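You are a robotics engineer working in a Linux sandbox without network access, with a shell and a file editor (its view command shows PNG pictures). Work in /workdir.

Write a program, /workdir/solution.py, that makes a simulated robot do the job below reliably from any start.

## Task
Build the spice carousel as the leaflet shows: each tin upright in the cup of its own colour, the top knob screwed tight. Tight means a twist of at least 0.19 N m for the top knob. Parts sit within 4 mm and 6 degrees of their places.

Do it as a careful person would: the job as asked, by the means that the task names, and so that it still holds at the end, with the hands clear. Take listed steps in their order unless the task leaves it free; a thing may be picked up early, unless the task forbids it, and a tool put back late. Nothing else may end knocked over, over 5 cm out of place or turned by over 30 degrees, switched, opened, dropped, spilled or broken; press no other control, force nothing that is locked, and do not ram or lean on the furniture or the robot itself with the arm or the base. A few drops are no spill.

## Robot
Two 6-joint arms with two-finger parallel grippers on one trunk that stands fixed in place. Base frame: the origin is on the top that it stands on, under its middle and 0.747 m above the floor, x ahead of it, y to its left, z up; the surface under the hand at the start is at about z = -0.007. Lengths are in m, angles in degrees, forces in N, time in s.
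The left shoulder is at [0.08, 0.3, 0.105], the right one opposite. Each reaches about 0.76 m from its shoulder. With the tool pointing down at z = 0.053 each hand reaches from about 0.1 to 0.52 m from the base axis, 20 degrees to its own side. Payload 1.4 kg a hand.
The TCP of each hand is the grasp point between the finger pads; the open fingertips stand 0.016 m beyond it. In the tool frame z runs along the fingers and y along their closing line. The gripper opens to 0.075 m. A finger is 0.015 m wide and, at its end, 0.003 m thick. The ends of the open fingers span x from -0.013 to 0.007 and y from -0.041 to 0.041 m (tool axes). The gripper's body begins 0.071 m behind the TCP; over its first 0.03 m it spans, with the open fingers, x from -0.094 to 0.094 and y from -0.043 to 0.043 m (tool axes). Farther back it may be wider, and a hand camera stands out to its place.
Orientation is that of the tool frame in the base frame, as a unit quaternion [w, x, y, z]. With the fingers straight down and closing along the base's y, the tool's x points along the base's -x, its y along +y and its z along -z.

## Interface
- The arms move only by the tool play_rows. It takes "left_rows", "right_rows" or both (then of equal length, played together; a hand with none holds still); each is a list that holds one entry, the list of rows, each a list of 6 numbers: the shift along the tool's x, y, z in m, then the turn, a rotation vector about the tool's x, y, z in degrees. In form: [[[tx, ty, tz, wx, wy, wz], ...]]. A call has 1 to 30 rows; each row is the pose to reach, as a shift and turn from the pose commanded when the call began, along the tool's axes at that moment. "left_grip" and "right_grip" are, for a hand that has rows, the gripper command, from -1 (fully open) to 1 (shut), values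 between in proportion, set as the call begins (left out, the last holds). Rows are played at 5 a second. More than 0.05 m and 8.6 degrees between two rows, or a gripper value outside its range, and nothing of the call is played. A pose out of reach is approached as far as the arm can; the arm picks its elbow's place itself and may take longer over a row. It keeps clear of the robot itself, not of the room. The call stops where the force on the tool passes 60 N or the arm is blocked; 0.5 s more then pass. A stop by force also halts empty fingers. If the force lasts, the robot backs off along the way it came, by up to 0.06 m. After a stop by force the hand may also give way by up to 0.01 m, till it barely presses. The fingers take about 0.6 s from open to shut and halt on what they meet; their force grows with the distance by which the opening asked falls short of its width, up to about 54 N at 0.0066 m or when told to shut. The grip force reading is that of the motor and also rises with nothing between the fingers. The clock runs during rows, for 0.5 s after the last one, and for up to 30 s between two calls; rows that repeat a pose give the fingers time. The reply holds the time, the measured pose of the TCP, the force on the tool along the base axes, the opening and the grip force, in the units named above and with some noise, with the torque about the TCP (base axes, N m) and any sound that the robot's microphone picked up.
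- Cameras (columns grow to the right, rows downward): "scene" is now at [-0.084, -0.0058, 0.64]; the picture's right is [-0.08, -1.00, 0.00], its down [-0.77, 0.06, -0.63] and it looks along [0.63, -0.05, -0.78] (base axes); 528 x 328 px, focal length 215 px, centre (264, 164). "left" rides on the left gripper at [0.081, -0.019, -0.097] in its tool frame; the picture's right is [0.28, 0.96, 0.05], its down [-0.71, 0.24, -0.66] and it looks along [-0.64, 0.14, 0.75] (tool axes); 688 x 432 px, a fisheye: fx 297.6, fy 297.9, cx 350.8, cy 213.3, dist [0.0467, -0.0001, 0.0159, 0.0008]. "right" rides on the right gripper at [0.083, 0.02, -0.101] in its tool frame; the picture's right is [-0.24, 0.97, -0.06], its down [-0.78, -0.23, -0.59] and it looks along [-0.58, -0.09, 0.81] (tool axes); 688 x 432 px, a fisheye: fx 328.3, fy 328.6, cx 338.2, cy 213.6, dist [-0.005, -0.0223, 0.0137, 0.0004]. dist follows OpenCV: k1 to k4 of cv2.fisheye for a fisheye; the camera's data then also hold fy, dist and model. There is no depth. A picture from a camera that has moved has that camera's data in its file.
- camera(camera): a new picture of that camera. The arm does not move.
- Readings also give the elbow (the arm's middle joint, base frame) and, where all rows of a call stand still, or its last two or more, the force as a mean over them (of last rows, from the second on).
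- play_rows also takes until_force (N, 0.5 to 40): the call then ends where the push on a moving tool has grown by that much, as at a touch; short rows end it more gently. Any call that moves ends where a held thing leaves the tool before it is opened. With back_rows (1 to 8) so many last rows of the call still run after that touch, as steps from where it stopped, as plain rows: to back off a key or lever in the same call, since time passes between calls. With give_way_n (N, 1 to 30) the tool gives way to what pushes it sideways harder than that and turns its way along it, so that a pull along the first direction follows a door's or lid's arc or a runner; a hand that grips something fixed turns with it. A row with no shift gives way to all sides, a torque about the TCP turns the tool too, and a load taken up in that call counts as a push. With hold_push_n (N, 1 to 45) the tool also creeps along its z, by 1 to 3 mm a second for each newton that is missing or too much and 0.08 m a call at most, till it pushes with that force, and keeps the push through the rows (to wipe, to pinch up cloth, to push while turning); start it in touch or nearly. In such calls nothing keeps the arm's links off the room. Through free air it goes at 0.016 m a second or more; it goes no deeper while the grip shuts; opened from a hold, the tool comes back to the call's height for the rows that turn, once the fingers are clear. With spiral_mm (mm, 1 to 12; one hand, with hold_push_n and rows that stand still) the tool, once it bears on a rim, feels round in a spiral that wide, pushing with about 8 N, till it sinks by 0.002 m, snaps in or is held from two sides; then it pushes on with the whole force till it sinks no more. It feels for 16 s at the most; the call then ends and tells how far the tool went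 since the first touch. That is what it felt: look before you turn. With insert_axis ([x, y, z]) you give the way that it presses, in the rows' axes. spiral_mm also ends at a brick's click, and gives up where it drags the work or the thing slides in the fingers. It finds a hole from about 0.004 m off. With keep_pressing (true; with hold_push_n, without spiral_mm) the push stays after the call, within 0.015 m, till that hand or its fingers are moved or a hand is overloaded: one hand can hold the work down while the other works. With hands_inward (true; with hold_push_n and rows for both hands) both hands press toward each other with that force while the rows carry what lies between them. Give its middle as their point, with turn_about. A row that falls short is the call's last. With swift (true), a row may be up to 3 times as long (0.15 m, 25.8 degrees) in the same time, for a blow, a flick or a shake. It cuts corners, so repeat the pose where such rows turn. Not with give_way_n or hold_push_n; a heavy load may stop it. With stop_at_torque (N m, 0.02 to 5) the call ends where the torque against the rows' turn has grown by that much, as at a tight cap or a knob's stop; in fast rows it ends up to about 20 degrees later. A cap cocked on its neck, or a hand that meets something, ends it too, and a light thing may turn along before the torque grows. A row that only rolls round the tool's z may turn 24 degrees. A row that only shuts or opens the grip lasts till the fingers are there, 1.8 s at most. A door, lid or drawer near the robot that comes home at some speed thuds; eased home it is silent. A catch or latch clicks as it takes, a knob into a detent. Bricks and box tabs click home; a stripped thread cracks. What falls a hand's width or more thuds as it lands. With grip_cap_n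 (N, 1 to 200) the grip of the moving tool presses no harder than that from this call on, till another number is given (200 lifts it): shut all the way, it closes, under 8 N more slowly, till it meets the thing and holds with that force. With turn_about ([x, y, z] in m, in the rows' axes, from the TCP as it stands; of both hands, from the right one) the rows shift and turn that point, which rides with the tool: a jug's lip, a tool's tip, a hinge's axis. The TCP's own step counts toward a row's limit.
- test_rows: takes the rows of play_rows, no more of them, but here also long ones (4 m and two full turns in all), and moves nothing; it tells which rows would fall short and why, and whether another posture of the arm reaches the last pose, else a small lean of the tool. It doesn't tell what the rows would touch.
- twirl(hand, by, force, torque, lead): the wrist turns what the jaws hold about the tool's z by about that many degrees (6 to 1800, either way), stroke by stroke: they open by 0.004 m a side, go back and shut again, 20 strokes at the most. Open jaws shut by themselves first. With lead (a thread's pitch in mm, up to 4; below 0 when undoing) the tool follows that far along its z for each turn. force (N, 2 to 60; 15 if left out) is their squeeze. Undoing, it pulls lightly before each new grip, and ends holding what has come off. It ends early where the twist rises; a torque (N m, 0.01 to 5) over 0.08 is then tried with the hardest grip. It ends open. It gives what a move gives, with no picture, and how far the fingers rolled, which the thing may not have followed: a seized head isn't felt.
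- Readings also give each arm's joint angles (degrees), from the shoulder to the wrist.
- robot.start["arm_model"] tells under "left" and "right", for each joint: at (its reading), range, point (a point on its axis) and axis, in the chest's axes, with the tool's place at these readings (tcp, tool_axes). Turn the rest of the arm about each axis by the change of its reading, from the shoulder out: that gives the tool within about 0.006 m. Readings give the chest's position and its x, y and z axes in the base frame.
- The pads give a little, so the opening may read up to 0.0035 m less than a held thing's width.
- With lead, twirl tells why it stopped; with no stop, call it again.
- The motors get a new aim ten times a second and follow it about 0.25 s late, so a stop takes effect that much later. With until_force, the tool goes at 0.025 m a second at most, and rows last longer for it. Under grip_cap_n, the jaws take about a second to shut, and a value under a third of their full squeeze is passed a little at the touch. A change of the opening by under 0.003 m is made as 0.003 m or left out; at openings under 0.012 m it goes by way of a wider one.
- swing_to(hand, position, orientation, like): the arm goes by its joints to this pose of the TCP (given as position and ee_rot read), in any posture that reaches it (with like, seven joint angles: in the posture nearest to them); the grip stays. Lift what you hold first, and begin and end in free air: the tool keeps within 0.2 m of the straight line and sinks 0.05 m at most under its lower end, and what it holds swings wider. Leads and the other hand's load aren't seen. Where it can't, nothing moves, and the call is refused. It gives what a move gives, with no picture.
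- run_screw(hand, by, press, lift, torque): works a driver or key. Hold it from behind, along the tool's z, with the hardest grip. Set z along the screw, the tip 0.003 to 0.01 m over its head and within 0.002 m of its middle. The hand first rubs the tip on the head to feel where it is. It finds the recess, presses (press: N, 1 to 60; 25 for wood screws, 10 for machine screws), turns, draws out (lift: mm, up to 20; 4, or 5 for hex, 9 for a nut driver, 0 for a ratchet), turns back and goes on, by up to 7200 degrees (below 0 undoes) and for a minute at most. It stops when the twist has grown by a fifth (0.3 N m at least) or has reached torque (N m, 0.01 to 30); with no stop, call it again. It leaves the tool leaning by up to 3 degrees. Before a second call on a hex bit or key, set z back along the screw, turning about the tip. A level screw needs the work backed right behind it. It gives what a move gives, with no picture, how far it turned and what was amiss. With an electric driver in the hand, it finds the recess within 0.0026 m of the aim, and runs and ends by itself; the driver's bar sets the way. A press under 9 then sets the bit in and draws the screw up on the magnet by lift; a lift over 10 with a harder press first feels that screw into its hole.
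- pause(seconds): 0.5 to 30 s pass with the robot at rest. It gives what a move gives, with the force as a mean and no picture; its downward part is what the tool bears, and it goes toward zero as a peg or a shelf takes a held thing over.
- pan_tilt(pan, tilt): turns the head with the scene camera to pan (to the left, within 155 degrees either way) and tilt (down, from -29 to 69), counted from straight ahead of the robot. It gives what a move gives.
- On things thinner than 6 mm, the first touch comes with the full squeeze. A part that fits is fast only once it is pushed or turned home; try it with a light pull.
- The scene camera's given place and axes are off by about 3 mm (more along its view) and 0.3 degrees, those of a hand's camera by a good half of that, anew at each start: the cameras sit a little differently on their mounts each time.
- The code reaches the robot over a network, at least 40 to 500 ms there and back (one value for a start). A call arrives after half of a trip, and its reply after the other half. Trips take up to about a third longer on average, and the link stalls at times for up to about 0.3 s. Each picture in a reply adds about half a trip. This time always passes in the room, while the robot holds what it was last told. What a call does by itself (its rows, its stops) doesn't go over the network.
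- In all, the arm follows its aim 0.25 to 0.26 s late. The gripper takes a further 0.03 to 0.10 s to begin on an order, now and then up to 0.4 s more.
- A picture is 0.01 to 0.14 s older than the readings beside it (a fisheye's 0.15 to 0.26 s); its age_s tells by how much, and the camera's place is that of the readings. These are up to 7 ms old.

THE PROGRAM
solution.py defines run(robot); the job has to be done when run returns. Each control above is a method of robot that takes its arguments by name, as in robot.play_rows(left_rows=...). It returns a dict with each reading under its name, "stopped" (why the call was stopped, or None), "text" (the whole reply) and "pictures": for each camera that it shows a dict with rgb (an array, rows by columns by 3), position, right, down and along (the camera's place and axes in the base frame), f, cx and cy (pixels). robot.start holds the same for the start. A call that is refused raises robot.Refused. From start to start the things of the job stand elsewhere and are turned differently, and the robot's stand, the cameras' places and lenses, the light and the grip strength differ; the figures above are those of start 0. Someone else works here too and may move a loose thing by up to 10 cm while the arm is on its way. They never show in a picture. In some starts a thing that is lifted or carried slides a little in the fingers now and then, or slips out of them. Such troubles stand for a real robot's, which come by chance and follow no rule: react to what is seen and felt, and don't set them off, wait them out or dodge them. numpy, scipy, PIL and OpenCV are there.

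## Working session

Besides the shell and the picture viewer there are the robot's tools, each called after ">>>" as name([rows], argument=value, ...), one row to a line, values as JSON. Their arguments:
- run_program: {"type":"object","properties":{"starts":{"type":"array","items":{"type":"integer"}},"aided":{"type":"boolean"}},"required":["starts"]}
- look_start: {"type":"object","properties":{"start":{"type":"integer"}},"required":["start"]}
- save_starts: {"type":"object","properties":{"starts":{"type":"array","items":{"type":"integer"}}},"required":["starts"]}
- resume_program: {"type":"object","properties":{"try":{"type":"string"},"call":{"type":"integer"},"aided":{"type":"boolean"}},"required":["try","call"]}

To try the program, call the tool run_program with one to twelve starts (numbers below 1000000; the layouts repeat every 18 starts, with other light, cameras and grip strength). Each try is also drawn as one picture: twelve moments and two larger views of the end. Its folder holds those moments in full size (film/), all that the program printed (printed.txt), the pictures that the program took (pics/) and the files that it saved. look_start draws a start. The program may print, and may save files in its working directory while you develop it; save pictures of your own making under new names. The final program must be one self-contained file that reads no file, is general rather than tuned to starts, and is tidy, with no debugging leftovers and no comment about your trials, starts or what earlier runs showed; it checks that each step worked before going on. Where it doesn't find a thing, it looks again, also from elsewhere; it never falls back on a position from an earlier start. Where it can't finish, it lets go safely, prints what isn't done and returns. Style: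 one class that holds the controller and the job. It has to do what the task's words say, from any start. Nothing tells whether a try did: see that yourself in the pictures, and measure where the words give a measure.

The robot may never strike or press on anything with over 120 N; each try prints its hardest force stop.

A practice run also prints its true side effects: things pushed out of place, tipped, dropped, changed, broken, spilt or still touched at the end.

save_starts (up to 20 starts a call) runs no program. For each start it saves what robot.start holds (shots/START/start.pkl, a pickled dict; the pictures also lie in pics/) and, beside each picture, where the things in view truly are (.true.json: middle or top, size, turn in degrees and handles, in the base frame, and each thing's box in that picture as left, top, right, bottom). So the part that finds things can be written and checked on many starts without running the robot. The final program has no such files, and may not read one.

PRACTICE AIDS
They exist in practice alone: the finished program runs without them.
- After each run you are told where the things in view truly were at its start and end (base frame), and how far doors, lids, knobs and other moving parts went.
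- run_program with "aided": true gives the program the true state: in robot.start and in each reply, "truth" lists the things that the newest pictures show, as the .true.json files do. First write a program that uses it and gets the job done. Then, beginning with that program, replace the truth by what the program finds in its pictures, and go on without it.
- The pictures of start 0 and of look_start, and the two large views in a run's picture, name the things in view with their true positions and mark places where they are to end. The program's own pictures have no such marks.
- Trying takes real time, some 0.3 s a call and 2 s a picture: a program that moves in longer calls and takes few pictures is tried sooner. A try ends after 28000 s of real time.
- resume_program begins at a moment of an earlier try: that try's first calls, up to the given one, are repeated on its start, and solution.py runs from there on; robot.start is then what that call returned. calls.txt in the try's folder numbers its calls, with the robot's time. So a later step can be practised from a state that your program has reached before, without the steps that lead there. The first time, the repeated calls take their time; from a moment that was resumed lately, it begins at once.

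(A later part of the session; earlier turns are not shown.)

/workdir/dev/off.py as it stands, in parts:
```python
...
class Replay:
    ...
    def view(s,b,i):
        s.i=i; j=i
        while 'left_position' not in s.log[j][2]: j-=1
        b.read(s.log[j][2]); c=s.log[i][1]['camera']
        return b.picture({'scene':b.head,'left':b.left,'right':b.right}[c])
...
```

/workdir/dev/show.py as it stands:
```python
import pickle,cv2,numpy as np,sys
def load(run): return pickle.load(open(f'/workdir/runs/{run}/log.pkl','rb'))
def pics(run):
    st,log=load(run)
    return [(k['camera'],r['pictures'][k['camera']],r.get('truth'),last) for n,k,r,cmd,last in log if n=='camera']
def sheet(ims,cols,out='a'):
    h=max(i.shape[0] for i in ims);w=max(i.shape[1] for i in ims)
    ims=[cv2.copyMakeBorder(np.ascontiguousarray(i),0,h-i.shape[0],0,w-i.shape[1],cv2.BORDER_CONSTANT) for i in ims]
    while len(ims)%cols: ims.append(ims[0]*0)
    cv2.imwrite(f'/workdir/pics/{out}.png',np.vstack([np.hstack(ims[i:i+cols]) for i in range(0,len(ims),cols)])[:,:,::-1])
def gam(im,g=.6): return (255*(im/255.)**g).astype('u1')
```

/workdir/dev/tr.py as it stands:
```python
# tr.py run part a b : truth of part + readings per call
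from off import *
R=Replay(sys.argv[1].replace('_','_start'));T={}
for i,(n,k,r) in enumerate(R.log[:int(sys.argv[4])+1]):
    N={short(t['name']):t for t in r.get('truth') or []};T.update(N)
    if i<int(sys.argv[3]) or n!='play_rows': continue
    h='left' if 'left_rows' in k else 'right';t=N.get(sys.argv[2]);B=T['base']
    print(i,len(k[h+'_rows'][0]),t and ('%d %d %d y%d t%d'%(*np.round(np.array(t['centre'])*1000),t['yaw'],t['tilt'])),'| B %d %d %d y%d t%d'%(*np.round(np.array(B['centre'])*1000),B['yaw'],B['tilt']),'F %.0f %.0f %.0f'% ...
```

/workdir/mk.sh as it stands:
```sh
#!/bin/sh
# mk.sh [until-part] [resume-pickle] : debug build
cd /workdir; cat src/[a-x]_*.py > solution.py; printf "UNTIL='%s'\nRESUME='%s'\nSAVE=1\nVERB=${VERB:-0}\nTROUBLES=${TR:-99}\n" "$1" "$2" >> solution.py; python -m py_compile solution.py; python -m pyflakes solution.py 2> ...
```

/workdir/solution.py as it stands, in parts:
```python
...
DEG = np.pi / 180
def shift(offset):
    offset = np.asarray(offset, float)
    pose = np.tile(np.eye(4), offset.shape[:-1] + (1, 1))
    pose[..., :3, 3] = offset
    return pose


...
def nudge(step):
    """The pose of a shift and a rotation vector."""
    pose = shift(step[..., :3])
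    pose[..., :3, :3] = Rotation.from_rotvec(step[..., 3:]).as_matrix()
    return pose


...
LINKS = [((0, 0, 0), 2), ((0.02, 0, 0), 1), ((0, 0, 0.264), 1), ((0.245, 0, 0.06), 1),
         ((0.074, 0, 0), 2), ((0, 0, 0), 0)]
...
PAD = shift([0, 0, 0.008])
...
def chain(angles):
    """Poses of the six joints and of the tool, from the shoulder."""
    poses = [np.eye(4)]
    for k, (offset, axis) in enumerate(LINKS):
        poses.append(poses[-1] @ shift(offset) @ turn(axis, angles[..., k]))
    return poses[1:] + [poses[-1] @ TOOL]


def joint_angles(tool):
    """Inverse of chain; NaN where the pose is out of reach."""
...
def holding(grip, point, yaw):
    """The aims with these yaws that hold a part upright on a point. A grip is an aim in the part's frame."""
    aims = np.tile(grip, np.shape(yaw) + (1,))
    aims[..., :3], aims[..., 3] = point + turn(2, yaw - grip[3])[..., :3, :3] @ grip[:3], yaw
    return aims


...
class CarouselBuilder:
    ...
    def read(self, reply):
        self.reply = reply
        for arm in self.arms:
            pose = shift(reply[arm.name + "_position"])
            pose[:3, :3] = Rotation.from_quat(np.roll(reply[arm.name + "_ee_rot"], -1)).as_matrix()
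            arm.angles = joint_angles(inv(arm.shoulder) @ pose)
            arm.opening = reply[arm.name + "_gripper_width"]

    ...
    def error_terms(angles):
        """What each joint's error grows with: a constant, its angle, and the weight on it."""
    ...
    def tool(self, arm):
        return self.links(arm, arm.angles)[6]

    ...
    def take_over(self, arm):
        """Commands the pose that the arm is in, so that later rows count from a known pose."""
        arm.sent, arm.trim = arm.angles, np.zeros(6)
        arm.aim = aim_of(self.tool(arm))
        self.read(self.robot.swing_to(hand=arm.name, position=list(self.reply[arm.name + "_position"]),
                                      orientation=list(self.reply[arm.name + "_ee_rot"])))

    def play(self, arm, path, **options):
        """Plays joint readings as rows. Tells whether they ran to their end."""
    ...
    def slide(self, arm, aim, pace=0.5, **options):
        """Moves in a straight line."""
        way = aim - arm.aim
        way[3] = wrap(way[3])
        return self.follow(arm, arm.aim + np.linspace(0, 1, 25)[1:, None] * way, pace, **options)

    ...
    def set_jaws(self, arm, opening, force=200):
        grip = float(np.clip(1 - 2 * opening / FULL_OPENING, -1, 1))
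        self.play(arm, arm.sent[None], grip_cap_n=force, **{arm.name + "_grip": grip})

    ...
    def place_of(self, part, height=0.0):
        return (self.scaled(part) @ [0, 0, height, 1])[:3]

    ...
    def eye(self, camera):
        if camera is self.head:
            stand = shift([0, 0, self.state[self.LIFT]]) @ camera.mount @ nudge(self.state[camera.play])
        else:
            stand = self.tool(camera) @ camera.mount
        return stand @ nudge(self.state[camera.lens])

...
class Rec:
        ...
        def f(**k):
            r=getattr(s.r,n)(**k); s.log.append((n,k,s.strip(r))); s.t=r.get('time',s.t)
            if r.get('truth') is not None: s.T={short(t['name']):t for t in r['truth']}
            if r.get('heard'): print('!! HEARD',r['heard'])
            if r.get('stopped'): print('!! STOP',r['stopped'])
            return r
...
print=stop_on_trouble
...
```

```bash
cd /workdir; ls runs/024_start58/st*; sh mk.sh "" /workdir/runs/024_start58/st0119.pkl; cat >> solution.py <<'EOF'
def build(s):
    a=s.right;p=s.parts['ball race'];s.read(s.robot.start);s.take_over(a)
    def st():
        T=s.robot.T['ball race'];B=s.robot.T['base']; return 'y%d:z%.0f/t%d/M%.0f/F%.0f'%(T['yaw']-B['yaw'],T['centre'][2]*1000,T['tilt'],s.reply['right_torque'][2]*100,s.reply['right_ft_force'][2])
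    s.set_jaws(a,0,200)
    ax=s.place_of(s.base);home=a.aim.copy()
    for sg,n in ((-1,24),(1,12)):
      for k in range(n):
        aim=holding(a.aim-np.r_[ax,0,0,0],ax,a.aim[3]+sg*3*DEG); aim[2]=(s.tool(a)@PAD)[2,3]-.001
        s.slide(a,aim,.3); print(st(),end=' ')
      print()
CarouselBuilder.build=build
EOF
```

```text
runs/024_start58/st0004.pkl
runs/024_start58/st0043.pkl
runs/024_start58/st0054.pkl
runs/024_start58/st0061.pkl
runs/024_start58/st0071.pkl
runs/024_start58/st0084.pkl
runs/024_start58/st0100.pkl
runs/024_start58/st0119.pkl
```

>>> resume_program(try="024_start58", call=138, aided=true)

```text
start 58: the program ran to its end; ended at 387 s after 38 calls; force stops 0; side effects: wj spice race is still touched; picture: runs/025_start58/film.png
truly, at the start (base frame, m): carousel base middle [0.305, 0.115, 0.096], turned -90.0 degrees; ball race middle [0.191, 0.282, 0.004], turned 55.0 degrees; paprika tin middle [0.201, -0.359, 0.024], turned 139.0 degrees; turmeric tin middle [0.424, -0.133, 0.024], turned -13.0 degrees; oregano tin middle [0.149, 0.005, 0.024], turned -15.0 degrees; cinnamon tin middle [0.326, -0.005, 0.024], turned 77.0 degrees; poppy tin middle [0.339, -0.239, 0.024], turned 109.0 degrees; garlic tin middle [0.426, 0.013, 0.024], turned 44.0 degrees; large turntable middle [0.241, 0.54, 0.015], turned 79.0 degrees; cumin tin middle [0.471, -0.199, 0.024], turned -45.0 degrees; sumac tin middle [0.18, 0.1, 0.024], turned 63.0 degrees; pepper tin middle [0.489, -0.055, 0.024], turned -10.0 degrees; ginger tin middle [0.25, -0.067, 0.024], turned -168.0 degrees; small turntable middle [0.425, 0.281, 0.025], turned -77.0 degrees; spacer column middle [0.237, -0.179, 0.025], turned 25.0 degrees; brass collar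 middle [0.429, 0.158, 0.004], turned -48.0 degrees
truly, at the end (base frame, m): carousel base middle [0.305, 0.115, 0.096], turned -90.0 degrees; ball race middle [0.305, 0.115, 0.14], turned 55.0 degrees; turmeric tin middle [0.424, -0.133, 0.024], turned -13.0 degrees; oregano tin middle [0.149, 0.005, 0.024], turned -15.0 degrees; cinnamon tin middle [0.326, -0.005, 0.024], turned 77.0 degrees; poppy tin middle [0.339, -0.239, 0.024], turned 109.0 degrees; garlic tin middle [0.426, 0.013, 0.024], turned 44.0 degrees; large turntable middle [0.241, 0.54, 0.015], turned 79.0 degrees; cumin tin middle [0.471, -0.199, 0.024], turned -45.0 degrees; sumac tin middle [0.18, 0.1, 0.024], turned 63.0 degrees; pepper tin middle [0.489, -0.055, 0.024], turned -10.0 degrees; ginger tin middle [0.25, -0.067, 0.024], turned -168.0 degrees; small turntable middle [0.425, 0.281, 0.025], turned -77.0 degrees; spacer column middle [0.237, -0.179, 0.025], turned 25.0 degrees; brass collar middle [0.429, 0.158, 0.004], turned -48.0 degrees; top knob middle [0.331, -0.186, 0.014], turned 110.0 degrees
```

```bash
cd /workdir; cat runs/025*/out.txt
```

```text
y180:z170/t1/M10/F2 y177:z170/t1/M10/F2 y174:z170/t1/M9/F1 y171:z170/t1/M11/F3 y168:z169/t0/M4/F0 y164:z165/t1/M3/F1 y162:z163/t1/M4/F1 y159:z163/t0/M9/F0 y156:z163/t1/M11/F-1 y153:z163/t1/M20/F-1 y150:z163/t1/M8/F1 y147:z163/t1/M7/F0 y144:z163/t1/M13/F-2 y141:z163/t1/M13/F-0 y137:z161/t0/M2/F-2 y134:z159/t0/M6/F-1 y131:z156/t1/M0/F-0 y129:z156/t0/M9/F-1 y126:z156/t1/M11/F-1 y123:z156/t1/M11/F-1 y120:z156/t0/M10/F-1 y117:z156/t0/M2/F-1 y114:z156/t0/M2/F-1 y111:z156/t0/M7/F-0 
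y112:z156/t1/M-2/F2 y115:z156/t1/M-12/F2 y118:z156/t1/M-10/F2 y121:z156/t1/M-7/F2 y124:z156/t1/M-12/F1 y127:z156/t1/M-12/F2 y130:z156/t1/M-7/F2 y133:z152/t0/M-4/F-0 y136:z145/t0/M2/F-0 y140:z140/t0/M-4/F-0 y142:z140/t0/M-10/F2 y145:z140/t1/M-11/F1 
END real 56 sim 387 cpu 1
```

```bash
cd /workdir; (cd dev; python tr.py 024_59 "ball race" 72 72;  python tr.py 024_59 "ball race" 80 80; python tr.py 024_59 spacer 374 375; python tr.py 024_59 collar 602 603; python tr.py 022_19 "ball race" 13 13;  python tr.py 022_19 "ball race" 20 20;python tr.py 023_19 spacer 36 36; python tr.py 023_19 spacer 54 54); sed -i 's/024_start58\/st0119/024_start67\/st0078/; s/a=s.right;p=/a=s.left;p=/; s/right_torque/left_torque/; s/right_ft_force/left_ft_force/; s/((-1,24),(1,12))/((-1,14),(1,22))/; s/\[2,3\]-.001$/[2,3]-.003/' solution.py
```

```text
72 4 177 93 170 y174 t0 | B 177 93 95 y135 t0 F -0 0 -1 M 3 3 3 w47.0
80 7 177 93 51 y-157 t3 | B 177 93 95 y135 t0 F -1 1 -0 M -2 2 3 w47.0
374 5 177 93 157 y122 t1 | B 177 93 95 y135 t0 F 0 2 0 M -11 1 -7 w28.8
375 18 177 92 154 y121 t1 | B 177 93 95 y135 t0 F -0 1 -0 M -1 1 2 w28.8
602 18 178 93 181 y77 t1 | B 177 93 95 y135 t0 F 1 1 -2 M -3 -3 -2 w22.7
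603 3 178 93 177 y77 t1 | B 177 93 95 y135 t0 F -0 -0 0 M 1 4 -3 w22.7
13 5 284 168 179 y-30 t3 | B 284 168 97 y-93 t0 F -3 1 6 M 5 4 -5 w47.4
20 7 284 168 92 y-49 t1 | B 284 168 97 y-93 t0 F 0 -0 -1 M -1 4 2 w47.4
36 18 283 168 187 y153 t1 | B 284 168 97 y-93 t0 F 0 -1 -0 M -8 -7 -2 w29.8
54 5 284 168 138 y153 t0 | B 284 168 97 y-93 t0 F -0 -1 0 M -1 1 0 w29.4
```

>>> resume_program(try="024_start67", call=103, aided=true)

```text
start 67: the program ran to its end; ended at 289 s after 38 calls; force stops 0; side effects: wj spice race is still touched; picture: runs/026_start67/film.png
truly, at the start (base frame, m): carousel base middle [0.336, 0.189, 0.089], turned -111.0 degrees; ball race middle [0.219, 0.283, 0.0], turned 0.0 degrees; paprika tin middle [0.153, -0.266, 0.02], turned 151.0 degrees; turmeric tin middle [0.351, -0.1, 0.02], turned 97.0 degrees; oregano tin middle [0.44, -0.034, 0.02], turned 84.0 degrees; cinnamon tin middle [0.235, 0.387, 0.02], turned -7.0 degrees; poppy tin middle [0.27, 0.023, 0.02], turned 117.0 degrees; garlic tin middle [0.427, 0.032, 0.02], turned 58.0 degrees; large turntable middle [0.478, 0.529, 0.011], turned 70.0 degrees; cumin tin middle [0.358, 0.01, 0.02], turned -110.0 degrees; sumac tin middle [0.428, -0.115, 0.02], turned -167.0 degrees; pepper tin middle [0.492, 0.141, 0.02], turned 74.0 degrees; ginger tin middle [0.209, 0.144, 0.02], turned 36.0 degrees; small turntable middle [0.459, 0.319, 0.021], turned -106.0 degrees; spacer column middle [0.176, -0.023, 0.021], turned 30.0 degrees; brass collar middle [0.493, 0.22, 0.0], turned -65.0 degrees
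truly, at the end (base frame, m): carousel base middle [0.336, 0.189, 0.089], turned -111.0 degrees; ball race middle [0.336, 0.19, 0.171], turned -34.0 degrees; paprika tin middle [0.153, -0.266, 0.02], turned 151.0 degrees; turmeric tin middle [0.351, -0.1, 0.02], turned 97.0 degrees; oregano tin middle [0.44, -0.034, 0.02], turned 84.0 degrees; cinnamon tin middle [0.235, 0.387, 0.02], turned -7.0 degrees; poppy tin middle [0.27, 0.023, 0.02], turned 117.0 degrees; garlic tin middle [0.427, 0.032, 0.02], turned 58.0 degrees; large turntable middle [0.478, 0.529, 0.011], turned 70.0 degrees; cumin tin middle [0.358, 0.01, 0.02], turned -110.0 degrees; sumac tin middle [0.428, -0.115, 0.02], turned -167.0 degrees; pepper tin middle [0.492, 0.141, 0.02], turned 74.0 degrees; ginger tin middle [0.209, 0.144, 0.02], turned 36.0 degrees; small turntable middle [0.459, 0.319, 0.021], turned -106.0 degrees; spacer column middle [0.176, -0.023, 0.021], turned 30.0 degrees; brass collar middle [0.493, 0.22, 0.0], turned -65.0 degrees
```

```bash
cd /workdir; cat runs/026*/out.txt
```

```text
y51:z173/t1/M2/F4 y48:z173/t1/M4/F1 y45:z173/t1/M4/F-1 y42:z172/t1/M6/F0 y39:z172/t1/M3/F0 y37:z172/t1/M4/F1 y34:z172/t1/M2/F-1 y31:z172/t1/M6/F1 y27:z172/t1/M2/F2 y24:z172/t1/M5/F1 y22:z172/t1/M3/F1 y18:z172/t1/M7/F2 y15:z172/t1/M3/F2 y12:z172/t1/M4/F3 
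y14:z172/t1/M-1/F2 y17:z172/t1/M-2/F2 y20:z172/t1/M-5/F0 y23:z172/t1/M-6/F1 y26:z172/t1/M-4/F3 y30:z172/t1/M-4/F2 y32:z172/t1/M0/F2 y35:z172/t1/M-11/F3 y38:z172/t1/M-5/F1 y42:z172/t1/M-6/F4 y45:z172/t1/M-3/F2 y47:z172/t1/M-6/F1 y50:z172/t1/M-3/F1 y53:z171/t1/M-6/F1 y56:z171/t1/M-11/F1 y59:z171/t1/M-2/F0 y62:z171/t1/M-2/F0 y65:z171/t1/M-2/F0 y68:z171/t1/M-2/F1 y71:z171/t1/M-6/F1 y74:z171/t1/M0/F1 y77:z171/t2/M-4/F2 
END real 67 sim 289 cpu 1
```

```bash
cd /workdir; (cd dev; python tr.py 024_59 "ball race" 70 83 | cut -d'|' -f1 | tr '\n' ';'); sh mk.sh "" /workdir/runs/024_start67/st0078.pkl; cat >> solution.py <<'EOF'
def build(s):
    a=s.left;p=s.parts['ball race'];s.read(s.robot.start);s.take_over(a)
    def st():
        T=s.robot.T['ball race'];B=s.robot.T['base']; return 'z%.0f(%.1f)/t%d/F%.0f'%(T['centre'][2]*1000,((s.tool(a)@PAD)[2,3]-home[2])*1000,T['tilt'],s.reply['left_ft_force'][2])
    home=a.aim.copy();s.set_jaws(a,0,200)
    def go(d,push=.004):
        aim=home+d; aim[2]=(s.tool(a)@PAD)[2,3]-push; s.slide(a,aim,.3)
    for name,k,u in (('pitch',4,1.5*DEG),('bank',5,1.5*DEG),('x',0,.003),('y',1,.003)):
      print(name,end=' ')
      for m in (1,2,3,4,0,-1,-2,-3,-4,0):
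        go(np.eye(6)[k]*u*m); print(m,st(),end='  ')
      print()
    for push in (.01,.02,.03,.04,0): go(0,push); print('push',push,st(),end=' ')
    s.set_jaws(a,.06); print(st())
    for k in range(3): s.read(s.robot.pause(seconds=3)); s.play(a,a.sent[None]); print(st())
CarouselBuilder.build=build
EOF
```

```text
70 6 177 92 192 y174 t0 ;71 4 177 93 181 y174 t0 ;72 4 177 93 170 y174 t0 ;73 5 177 93 151 y174 t0 ;74 1 177 93 151 y174 t0 ;75 13 177 93 151 y-157 t5 ;76 3 177 93 150 y-156 t4 ;77 1 177 93 150 y-156 t3 ;78 7 177 93 118 y-156 t3 ;79 7 177 93 85 y-157 t3 ;80 7 177 93 51 y-157 t3 ;81 7 178 93 18 y-157 t1 ;82 1 178 92 18 y-157 t0 ;83 6 178 92 18 y-157 t0 ;
```

>>> resume_program(try="024_start67", call=103, aided=true)

```text
start 67: the program ran to its end; ended at 314 s after 54 calls; force stops 0; side effects: the hand isn't clear of wj spice race; picture: runs/027_start67/film.png
truly, at the start (base frame, m): carousel base middle [0.336, 0.189, 0.089], turned -111.0 degrees; ball race middle [0.219, 0.283, 0.0], turned 0.0 degrees; paprika tin middle [0.153, -0.266, 0.02], turned 151.0 degrees; turmeric tin middle [0.351, -0.1, 0.02], turned 97.0 degrees; oregano tin middle [0.44, -0.034, 0.02], turned 84.0 degrees; cinnamon tin middle [0.235, 0.387, 0.02], turned -7.0 degrees; poppy tin middle [0.27, 0.023, 0.02], turned 117.0 degrees; garlic tin middle [0.427, 0.032, 0.02], turned 58.0 degrees; large turntable middle [0.478, 0.529, 0.011], turned 70.0 degrees; cumin tin middle [0.358, 0.01, 0.02], turned -110.0 degrees; sumac tin middle [0.428, -0.115, 0.02], turned -167.0 degrees; pepper tin middle [0.492, 0.141, 0.02], turned 74.0 degrees; ginger tin middle [0.209, 0.144, 0.02], turned 36.0 degrees; small turntable middle [0.459,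 0.319, 0.021], turned -106.0 degrees; spacer column middle [0.176, -0.023, 0.021], turned 30.0 degrees; brass collar middle [0.493, 0.22, 0.0], turned -65.0 degrees
truly, at the end (base frame, m): carousel base middle [0.336, 0.189, 0.089], turned -111.0 degrees; ball race middle [0.337, 0.189, 0.17], turned -57.0 degrees; paprika tin middle [0.153, -0.266, 0.02], turned 151.0 degrees; turmeric tin middle [0.351, -0.1, 0.02], turned 97.0 degrees; oregano tin middle [0.44, -0.034, 0.02], turned 84.0 degrees; cinnamon tin middle [0.235, 0.387, 0.02], turned -7.0 degrees; poppy tin middle [0.27, 0.023, 0.02], turned 117.0 degrees; garlic tin middle [0.427, 0.032, 0.02], turned 58.0 degrees; large turntable middle [0.478, 0.529, 0.011], turned 70.0 degrees; cumin tin middle [0.358, 0.01, 0.02], turned -110.0 degrees; sumac tin middle [0.428, -0.115, 0.02], turned -167.0 degrees; pepper tin middle [0.492, 0.141, 0.02], turned 74.0 degrees; ginger tin middle [0.209, 0.144, 0.02], turned 36.0 degrees; small turntable middle [0.459, 0.319, 0.021], turned -106.0 degrees; spacer column middle [0.176, -0.023, 0.021], turned 30.0 degrees; brass collar middle [0.493, 0.22, 0.0], turned -65.0 degrees
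```

```bash
cd /workdir; cat runs/027*/out.txt
```

```text
pitch 1 z173(-0.1)/t2/F2  2 z173(-0.1)/t4/F2  3 z173(-0.1)/t5/F2  4 z173(-0.1)/t7/F2  0 z172(-0.2)/t2/F1  -1 z172(-0.2)/t0/F2  -2 z172(-0.6)/t1/F2  -3 z172(-0.5)/t3/F2  -4 z172(-0.5)/t4/F2  0 z172(-0.7)/t1/F3  
bank 1 z172(-0.9)/t1/F0  2 z172(-0.9)/t2/F0  3 z172(-0.9)/t4/F1  4 z172(-0.9)/t5/F1  0 z172(-0.9)/t1/F2  -1 z172(-0.9)/t2/F2  -2 z172(-1.0)/t3/F0  -3 z172(-1.0)/t4/F0  -4 z172(-1.0)/t5/F2  0 z172(-1.1)/t1/F1  
x 1 z172(-1.1)/t1/F1  2 z172(-1.2)/t1/F6  3 z172(-1.1)/t1/F5  4 z172(-0.4)/t1/F5  0 z171(-1.4)/t1/F3  -1 z171(-1.4)/t1/F0  -2 z171(-1.4)/t2/F0  -3 z171(-1.2)/t2/F-1  -4 z171(-1.2)/t3/F-0  0 z171(-1.4)/t2/F-0  
y 1 z171(-1.5)/t2/F0  2 z171(-1.7)/t2/F2  3 z171(-1.5)/t2/F3  4 z171(-1.5)/t3/F3  0 z171(-1.5)/t2/F3  -1 z171(-1.5)/t2/F0  -2 z171(-1.4)/t2/F2  -3 z171(-1.5)/t2/F2  -4 z171(-1.5)/t2/F3  0 z171(-1.5)/t1/F2  
push 0.01 z171(-1.7)/t2/F5 push 0.02 z171(-2.2)/t3/F8 push 0.03 z171(-5.1)/t5/F12 push 0.04 z175(-2.5)/t4/F14 push 0 z170(-2.9)/t5/F0 z170(-2.7)/t5/F-0
z170(-2.7)/t5/F-0
z170(-2.7)/t5/F-0
z170(-2.7)/t5/F-1
END real 77 sim 314 cpu 1
```

```bash
cd /workdir/dev; cat > stiff.py <<'EOF'
from off import *
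X=[]
for run in ['024_59','024_64','024_58','024_57','024_67']:
    R=Replay(run.replace('_','_start'));b=CarouselBuilder(R);cmd={};X=[]
    for n,k,r in R.log[1:]:
        if 'left_position' not in r: continue
        b.read(r)
        for a in b.arms:
            if n=='swing_to' and k['hand']==a.name:
                T=shift(k['position']);T[:3,:3]=Rotation.from_quat(np.roll(k['orientation'],-1)).as_matrix();cmd[a.name]=inv(a.shoulder)@T
            if a.name+'_rows' in k:
                row=np.array(k[a.name+'_rows'][0][-1]);row[3:]*=DEG;cmd[a.name]=cmd[a.name]@nudge(row)
                if r['stopped']: continue
                L=chain(a.angles);F=np.array(r[a.name+'_ft_force']);M=np.array(r[a.name+'_torque'])
                tau=[P[:3,ax]@(M+np.cross(L[6][:3,3]-P[:3,3],F)) for P,(_,ax) in zip(L,LINKS)]
                X.append((a.angles-joint_angles(cmd[a.name]),tau,b.error_terms(a.angles)[2],np.full(6,a.side)))
    X=np.array(X);o=[]
    for j in range(6):
        A=np.c_[X[:,1,j],X[:,2,j],X[:,2,j]*X[:,3,j],np.ones(len(X)),X[:,3,j]];c=np.linalg.lstsq(A,X[:,0,j],rcond=None)[0]
        o.append('K%.0f sd%.2f/%.2f'%(1/c[0],np.std(X[:,0,j]-A@c)/DEG,np.std(X[:,0,j])/DEG))
    print(run,len(X),*o)
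EOF
python stiff.py; cd ..; sh mk.sh "" /workdir/runs/024_start67/st0078.pkl; cat >> solution.py <<'EOF'
def build(s):
    a=s.left;p=s.parts['ball race'];s.read(s.robot.start);s.take_over(a)
    def st():
        T=s.robot.T['ball race'];B=s.robot.T['base']; return 'y%d z%.0f/t%d/M%.0f/F%.0f,%.0f,%.0f'%(T['yaw']-B['yaw'],T['centre'][2]*1000,T['tilt'],s.reply['left_torque'][2]*100,*s.reply['left_ft_force'])
    s.set_jaws(a,0,200);ax=s.place_of(s.base);home=a.aim.copy()
    for k in range(24):
        aim=holding(a.aim-np.r_[ax,0,0,0],ax,home[3]+(-1)**k*20*DEG); aim[2]=(s.tool(a)@PAD)[2,3]-.008
        s.slide(a,aim,.7); print(st(),end='  ')
        if s.robot.T['ball race']['centre'][2]<.145: break
    print()
    for k in range(20):
        aim=holding(a.aim-np.r_[ax,0,0,0],ax,home[3]+(20-2.5*k)*DEG); aim[2]=(s.tool(a)@PAD)[2,3]-.003
        s.slide(a,aim,.7); print(st().split('/F')[0],end='  ')
        if s.robot.T['ball race']['centre'][2]<.095: break
CarouselBuilder.build=build
EOF
```

```text
024_59 552 K267 sd0.20/0.20 K220 sd0.35/0.38 K118 sd0.38/0.44 K-293 sd0.51/0.57 K-273 sd0.25/0.25 K23 sd0.23/0.25
024_64 92 K140 sd0.26/0.29 K92 sd0.35/0.54 K82 sd0.43/0.59 K-1971 sd0.68/0.72 K52 sd0.51/0.53 K11 sd0.31/0.41
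024_58 95 K-1893 sd0.15/0.15 K130 sd0.51/0.64 K106 sd0.43/0.59 K-420 sd0.54/0.54 K79 sd0.33/0.34 K15 sd0.30/0.35
024_57 70 K218 sd0.27/0.28 K78 sd0.33/0.46 K119 sd0.39/0.48 K260 sd0.37/0.39 K-120 sd0.24/0.25 K29 sd0.29/0.30
024_67 72 K231 sd0.28/0.29 K89 sd0.29/0.52 K90 sd0.35/0.62 K49 sd0.70/0.81 K34 sd0.50/0.54 K25 sd0.33/0.34
```

>>> resume_program(try="024_start67", call=103, aided=true)

```text
start 67: the program ran to its end; ended at 332 s after 46 calls; force stops 0; side effects: wj spice race is still touched; picture: runs/028_start67/film.png
truly, at the start (base frame, m): carousel base middle [0.336, 0.189, 0.089], turned -111.0 degrees; ball race middle [0.219, 0.283, 0.0], turned 0.0 degrees; paprika tin middle [0.153, -0.266, 0.02], turned 151.0 degrees; turmeric tin middle [0.351, -0.1, 0.02], turned 97.0 degrees; oregano tin middle [0.44, -0.034, 0.02], turned 84.0 degrees; cinnamon tin middle [0.235, 0.387, 0.02], turned -7.0 degrees; poppy tin middle [0.27, 0.023, 0.02], turned 117.0 degrees; garlic tin middle [0.427, 0.032, 0.02], turned 58.0 degrees; large turntable middle [0.478, 0.529, 0.011], turned 70.0 degrees; cumin tin middle [0.358, 0.01, 0.02], turned -110.0 degrees; sumac tin middle [0.428, -0.115, 0.02], turned -167.0 degrees; pepper tin middle [0.492, 0.141, 0.02], turned 74.0 degrees; ginger tin middle [0.209, 0.144, 0.02], turned 36.0 degrees; small turntable middle [0.459, 0.319, 0.021], turned -106.0 degrees; spacer column middle [0.176, -0.023, 0.021], turned 30.0 degrees; brass collar middle [0.493, 0.22, 0.0], turned -65.0 degrees
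truly, at the end (base frame, m): carousel base middle [0.336, 0.189, 0.089], turned -111.0 degrees; ball race middle [0.336, 0.189, 0.155], turned -84.0 degrees; paprika tin middle [0.153, -0.266, 0.02], turned 151.0 degrees; turmeric tin middle [0.351, -0.1, 0.02], turned 97.0 degrees; oregano tin middle [0.44, -0.034, 0.02], turned 84.0 degrees; cinnamon tin middle [0.235, 0.387, 0.02], turned -7.0 degrees; poppy tin middle [0.27, 0.023, 0.02], turned 117.0 degrees; garlic tin middle [0.427, 0.032, 0.02], turned 58.0 degrees; large turntable middle [0.478, 0.529, 0.011], turned 70.0 degrees; cumin tin middle [0.358, 0.01, 0.02], turned -110.0 degrees; sumac tin middle [0.428, -0.115, 0.02], turned -167.0 degrees; pepper tin middle [0.492, 0.141, 0.02], turned 74.0 degrees; ginger tin middle [0.209, 0.144, 0.02], turned 36.0 degrees; small turntable middle [0.459, 0.319, 0.021], turned -106.0 degrees; spacer column middle [0.176, -0.023, 0.021], turned 30.0 degrees; brass collar middle [0.493, 0.22, 0.0], turned -65.0 degrees
```

```bash
cd /workdir; cat runs/028*/out.txt
```

```text
y73 z172/t2/M-6/F-3,1,4  y34 z172/t2/M1/F-2,0,2  y73 z171/t2/M-6/F-1,0,2  y35 z170/t2/M4/F-2,0,1  y73 z169/t2/M-9/F-3,1,2  y35 z169/t2/M4/F-2,2,3  y73 z168/t2/M-2/F-3,1,4  y34 z167/t2/M1/F-2,1,2  y73 z167/t2/M-2/F-3,2,3  y34 z166/t2/M3/F-3,0,2  y73 z165/t2/M-3/F-2,2,2  y34 z165/t2/M2/F-3,1,2  y73 z164/t2/M-8/F-1,1,4  y35 z163/t2/M-1/F-3,2,5  y73 z162/t2/M-2/F-2,1,2  y35 z162/t2/M3/F-2,0,2  y73 z161/t2/M0/F-3,1,4  y35 z160/t2/M7/F-3,1,3  y73 z160/t2/M0/F-2,1,5  y34 z159/t2/M3/F-2,1,3  y73 z158/t2/M-2/F-4,1,2  y34 z157/t2/M3/F-1,0,4  y73 z157/t2/M1/F-3,0,3  y34 z156/t2/M8/F-0,1,4  
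y73 z155/t1/M-1  y72 z155/t1/M7  y69 z155/t1/M3  y67 z155/t1/M6  y64 z155/t1/M3  y62 z155/t1/M3  y59 z155/t1/M2  y57 z155/t1/M3  y54 z155/t1/M2  y52 z155/t1/M6  y49 z155/t1/M1  y47 z155/t1/M6  y44 z155/t1/M3  y42 z155/t1/M-1  y39 z155/t1/M4  y37 z155/t1/M0  y35 z155/t1/M3  y32 z155/t1/M6  y29 z155/t1/M2  y27 z155/t1/M5  END real 119 sim 332 cpu 1
```

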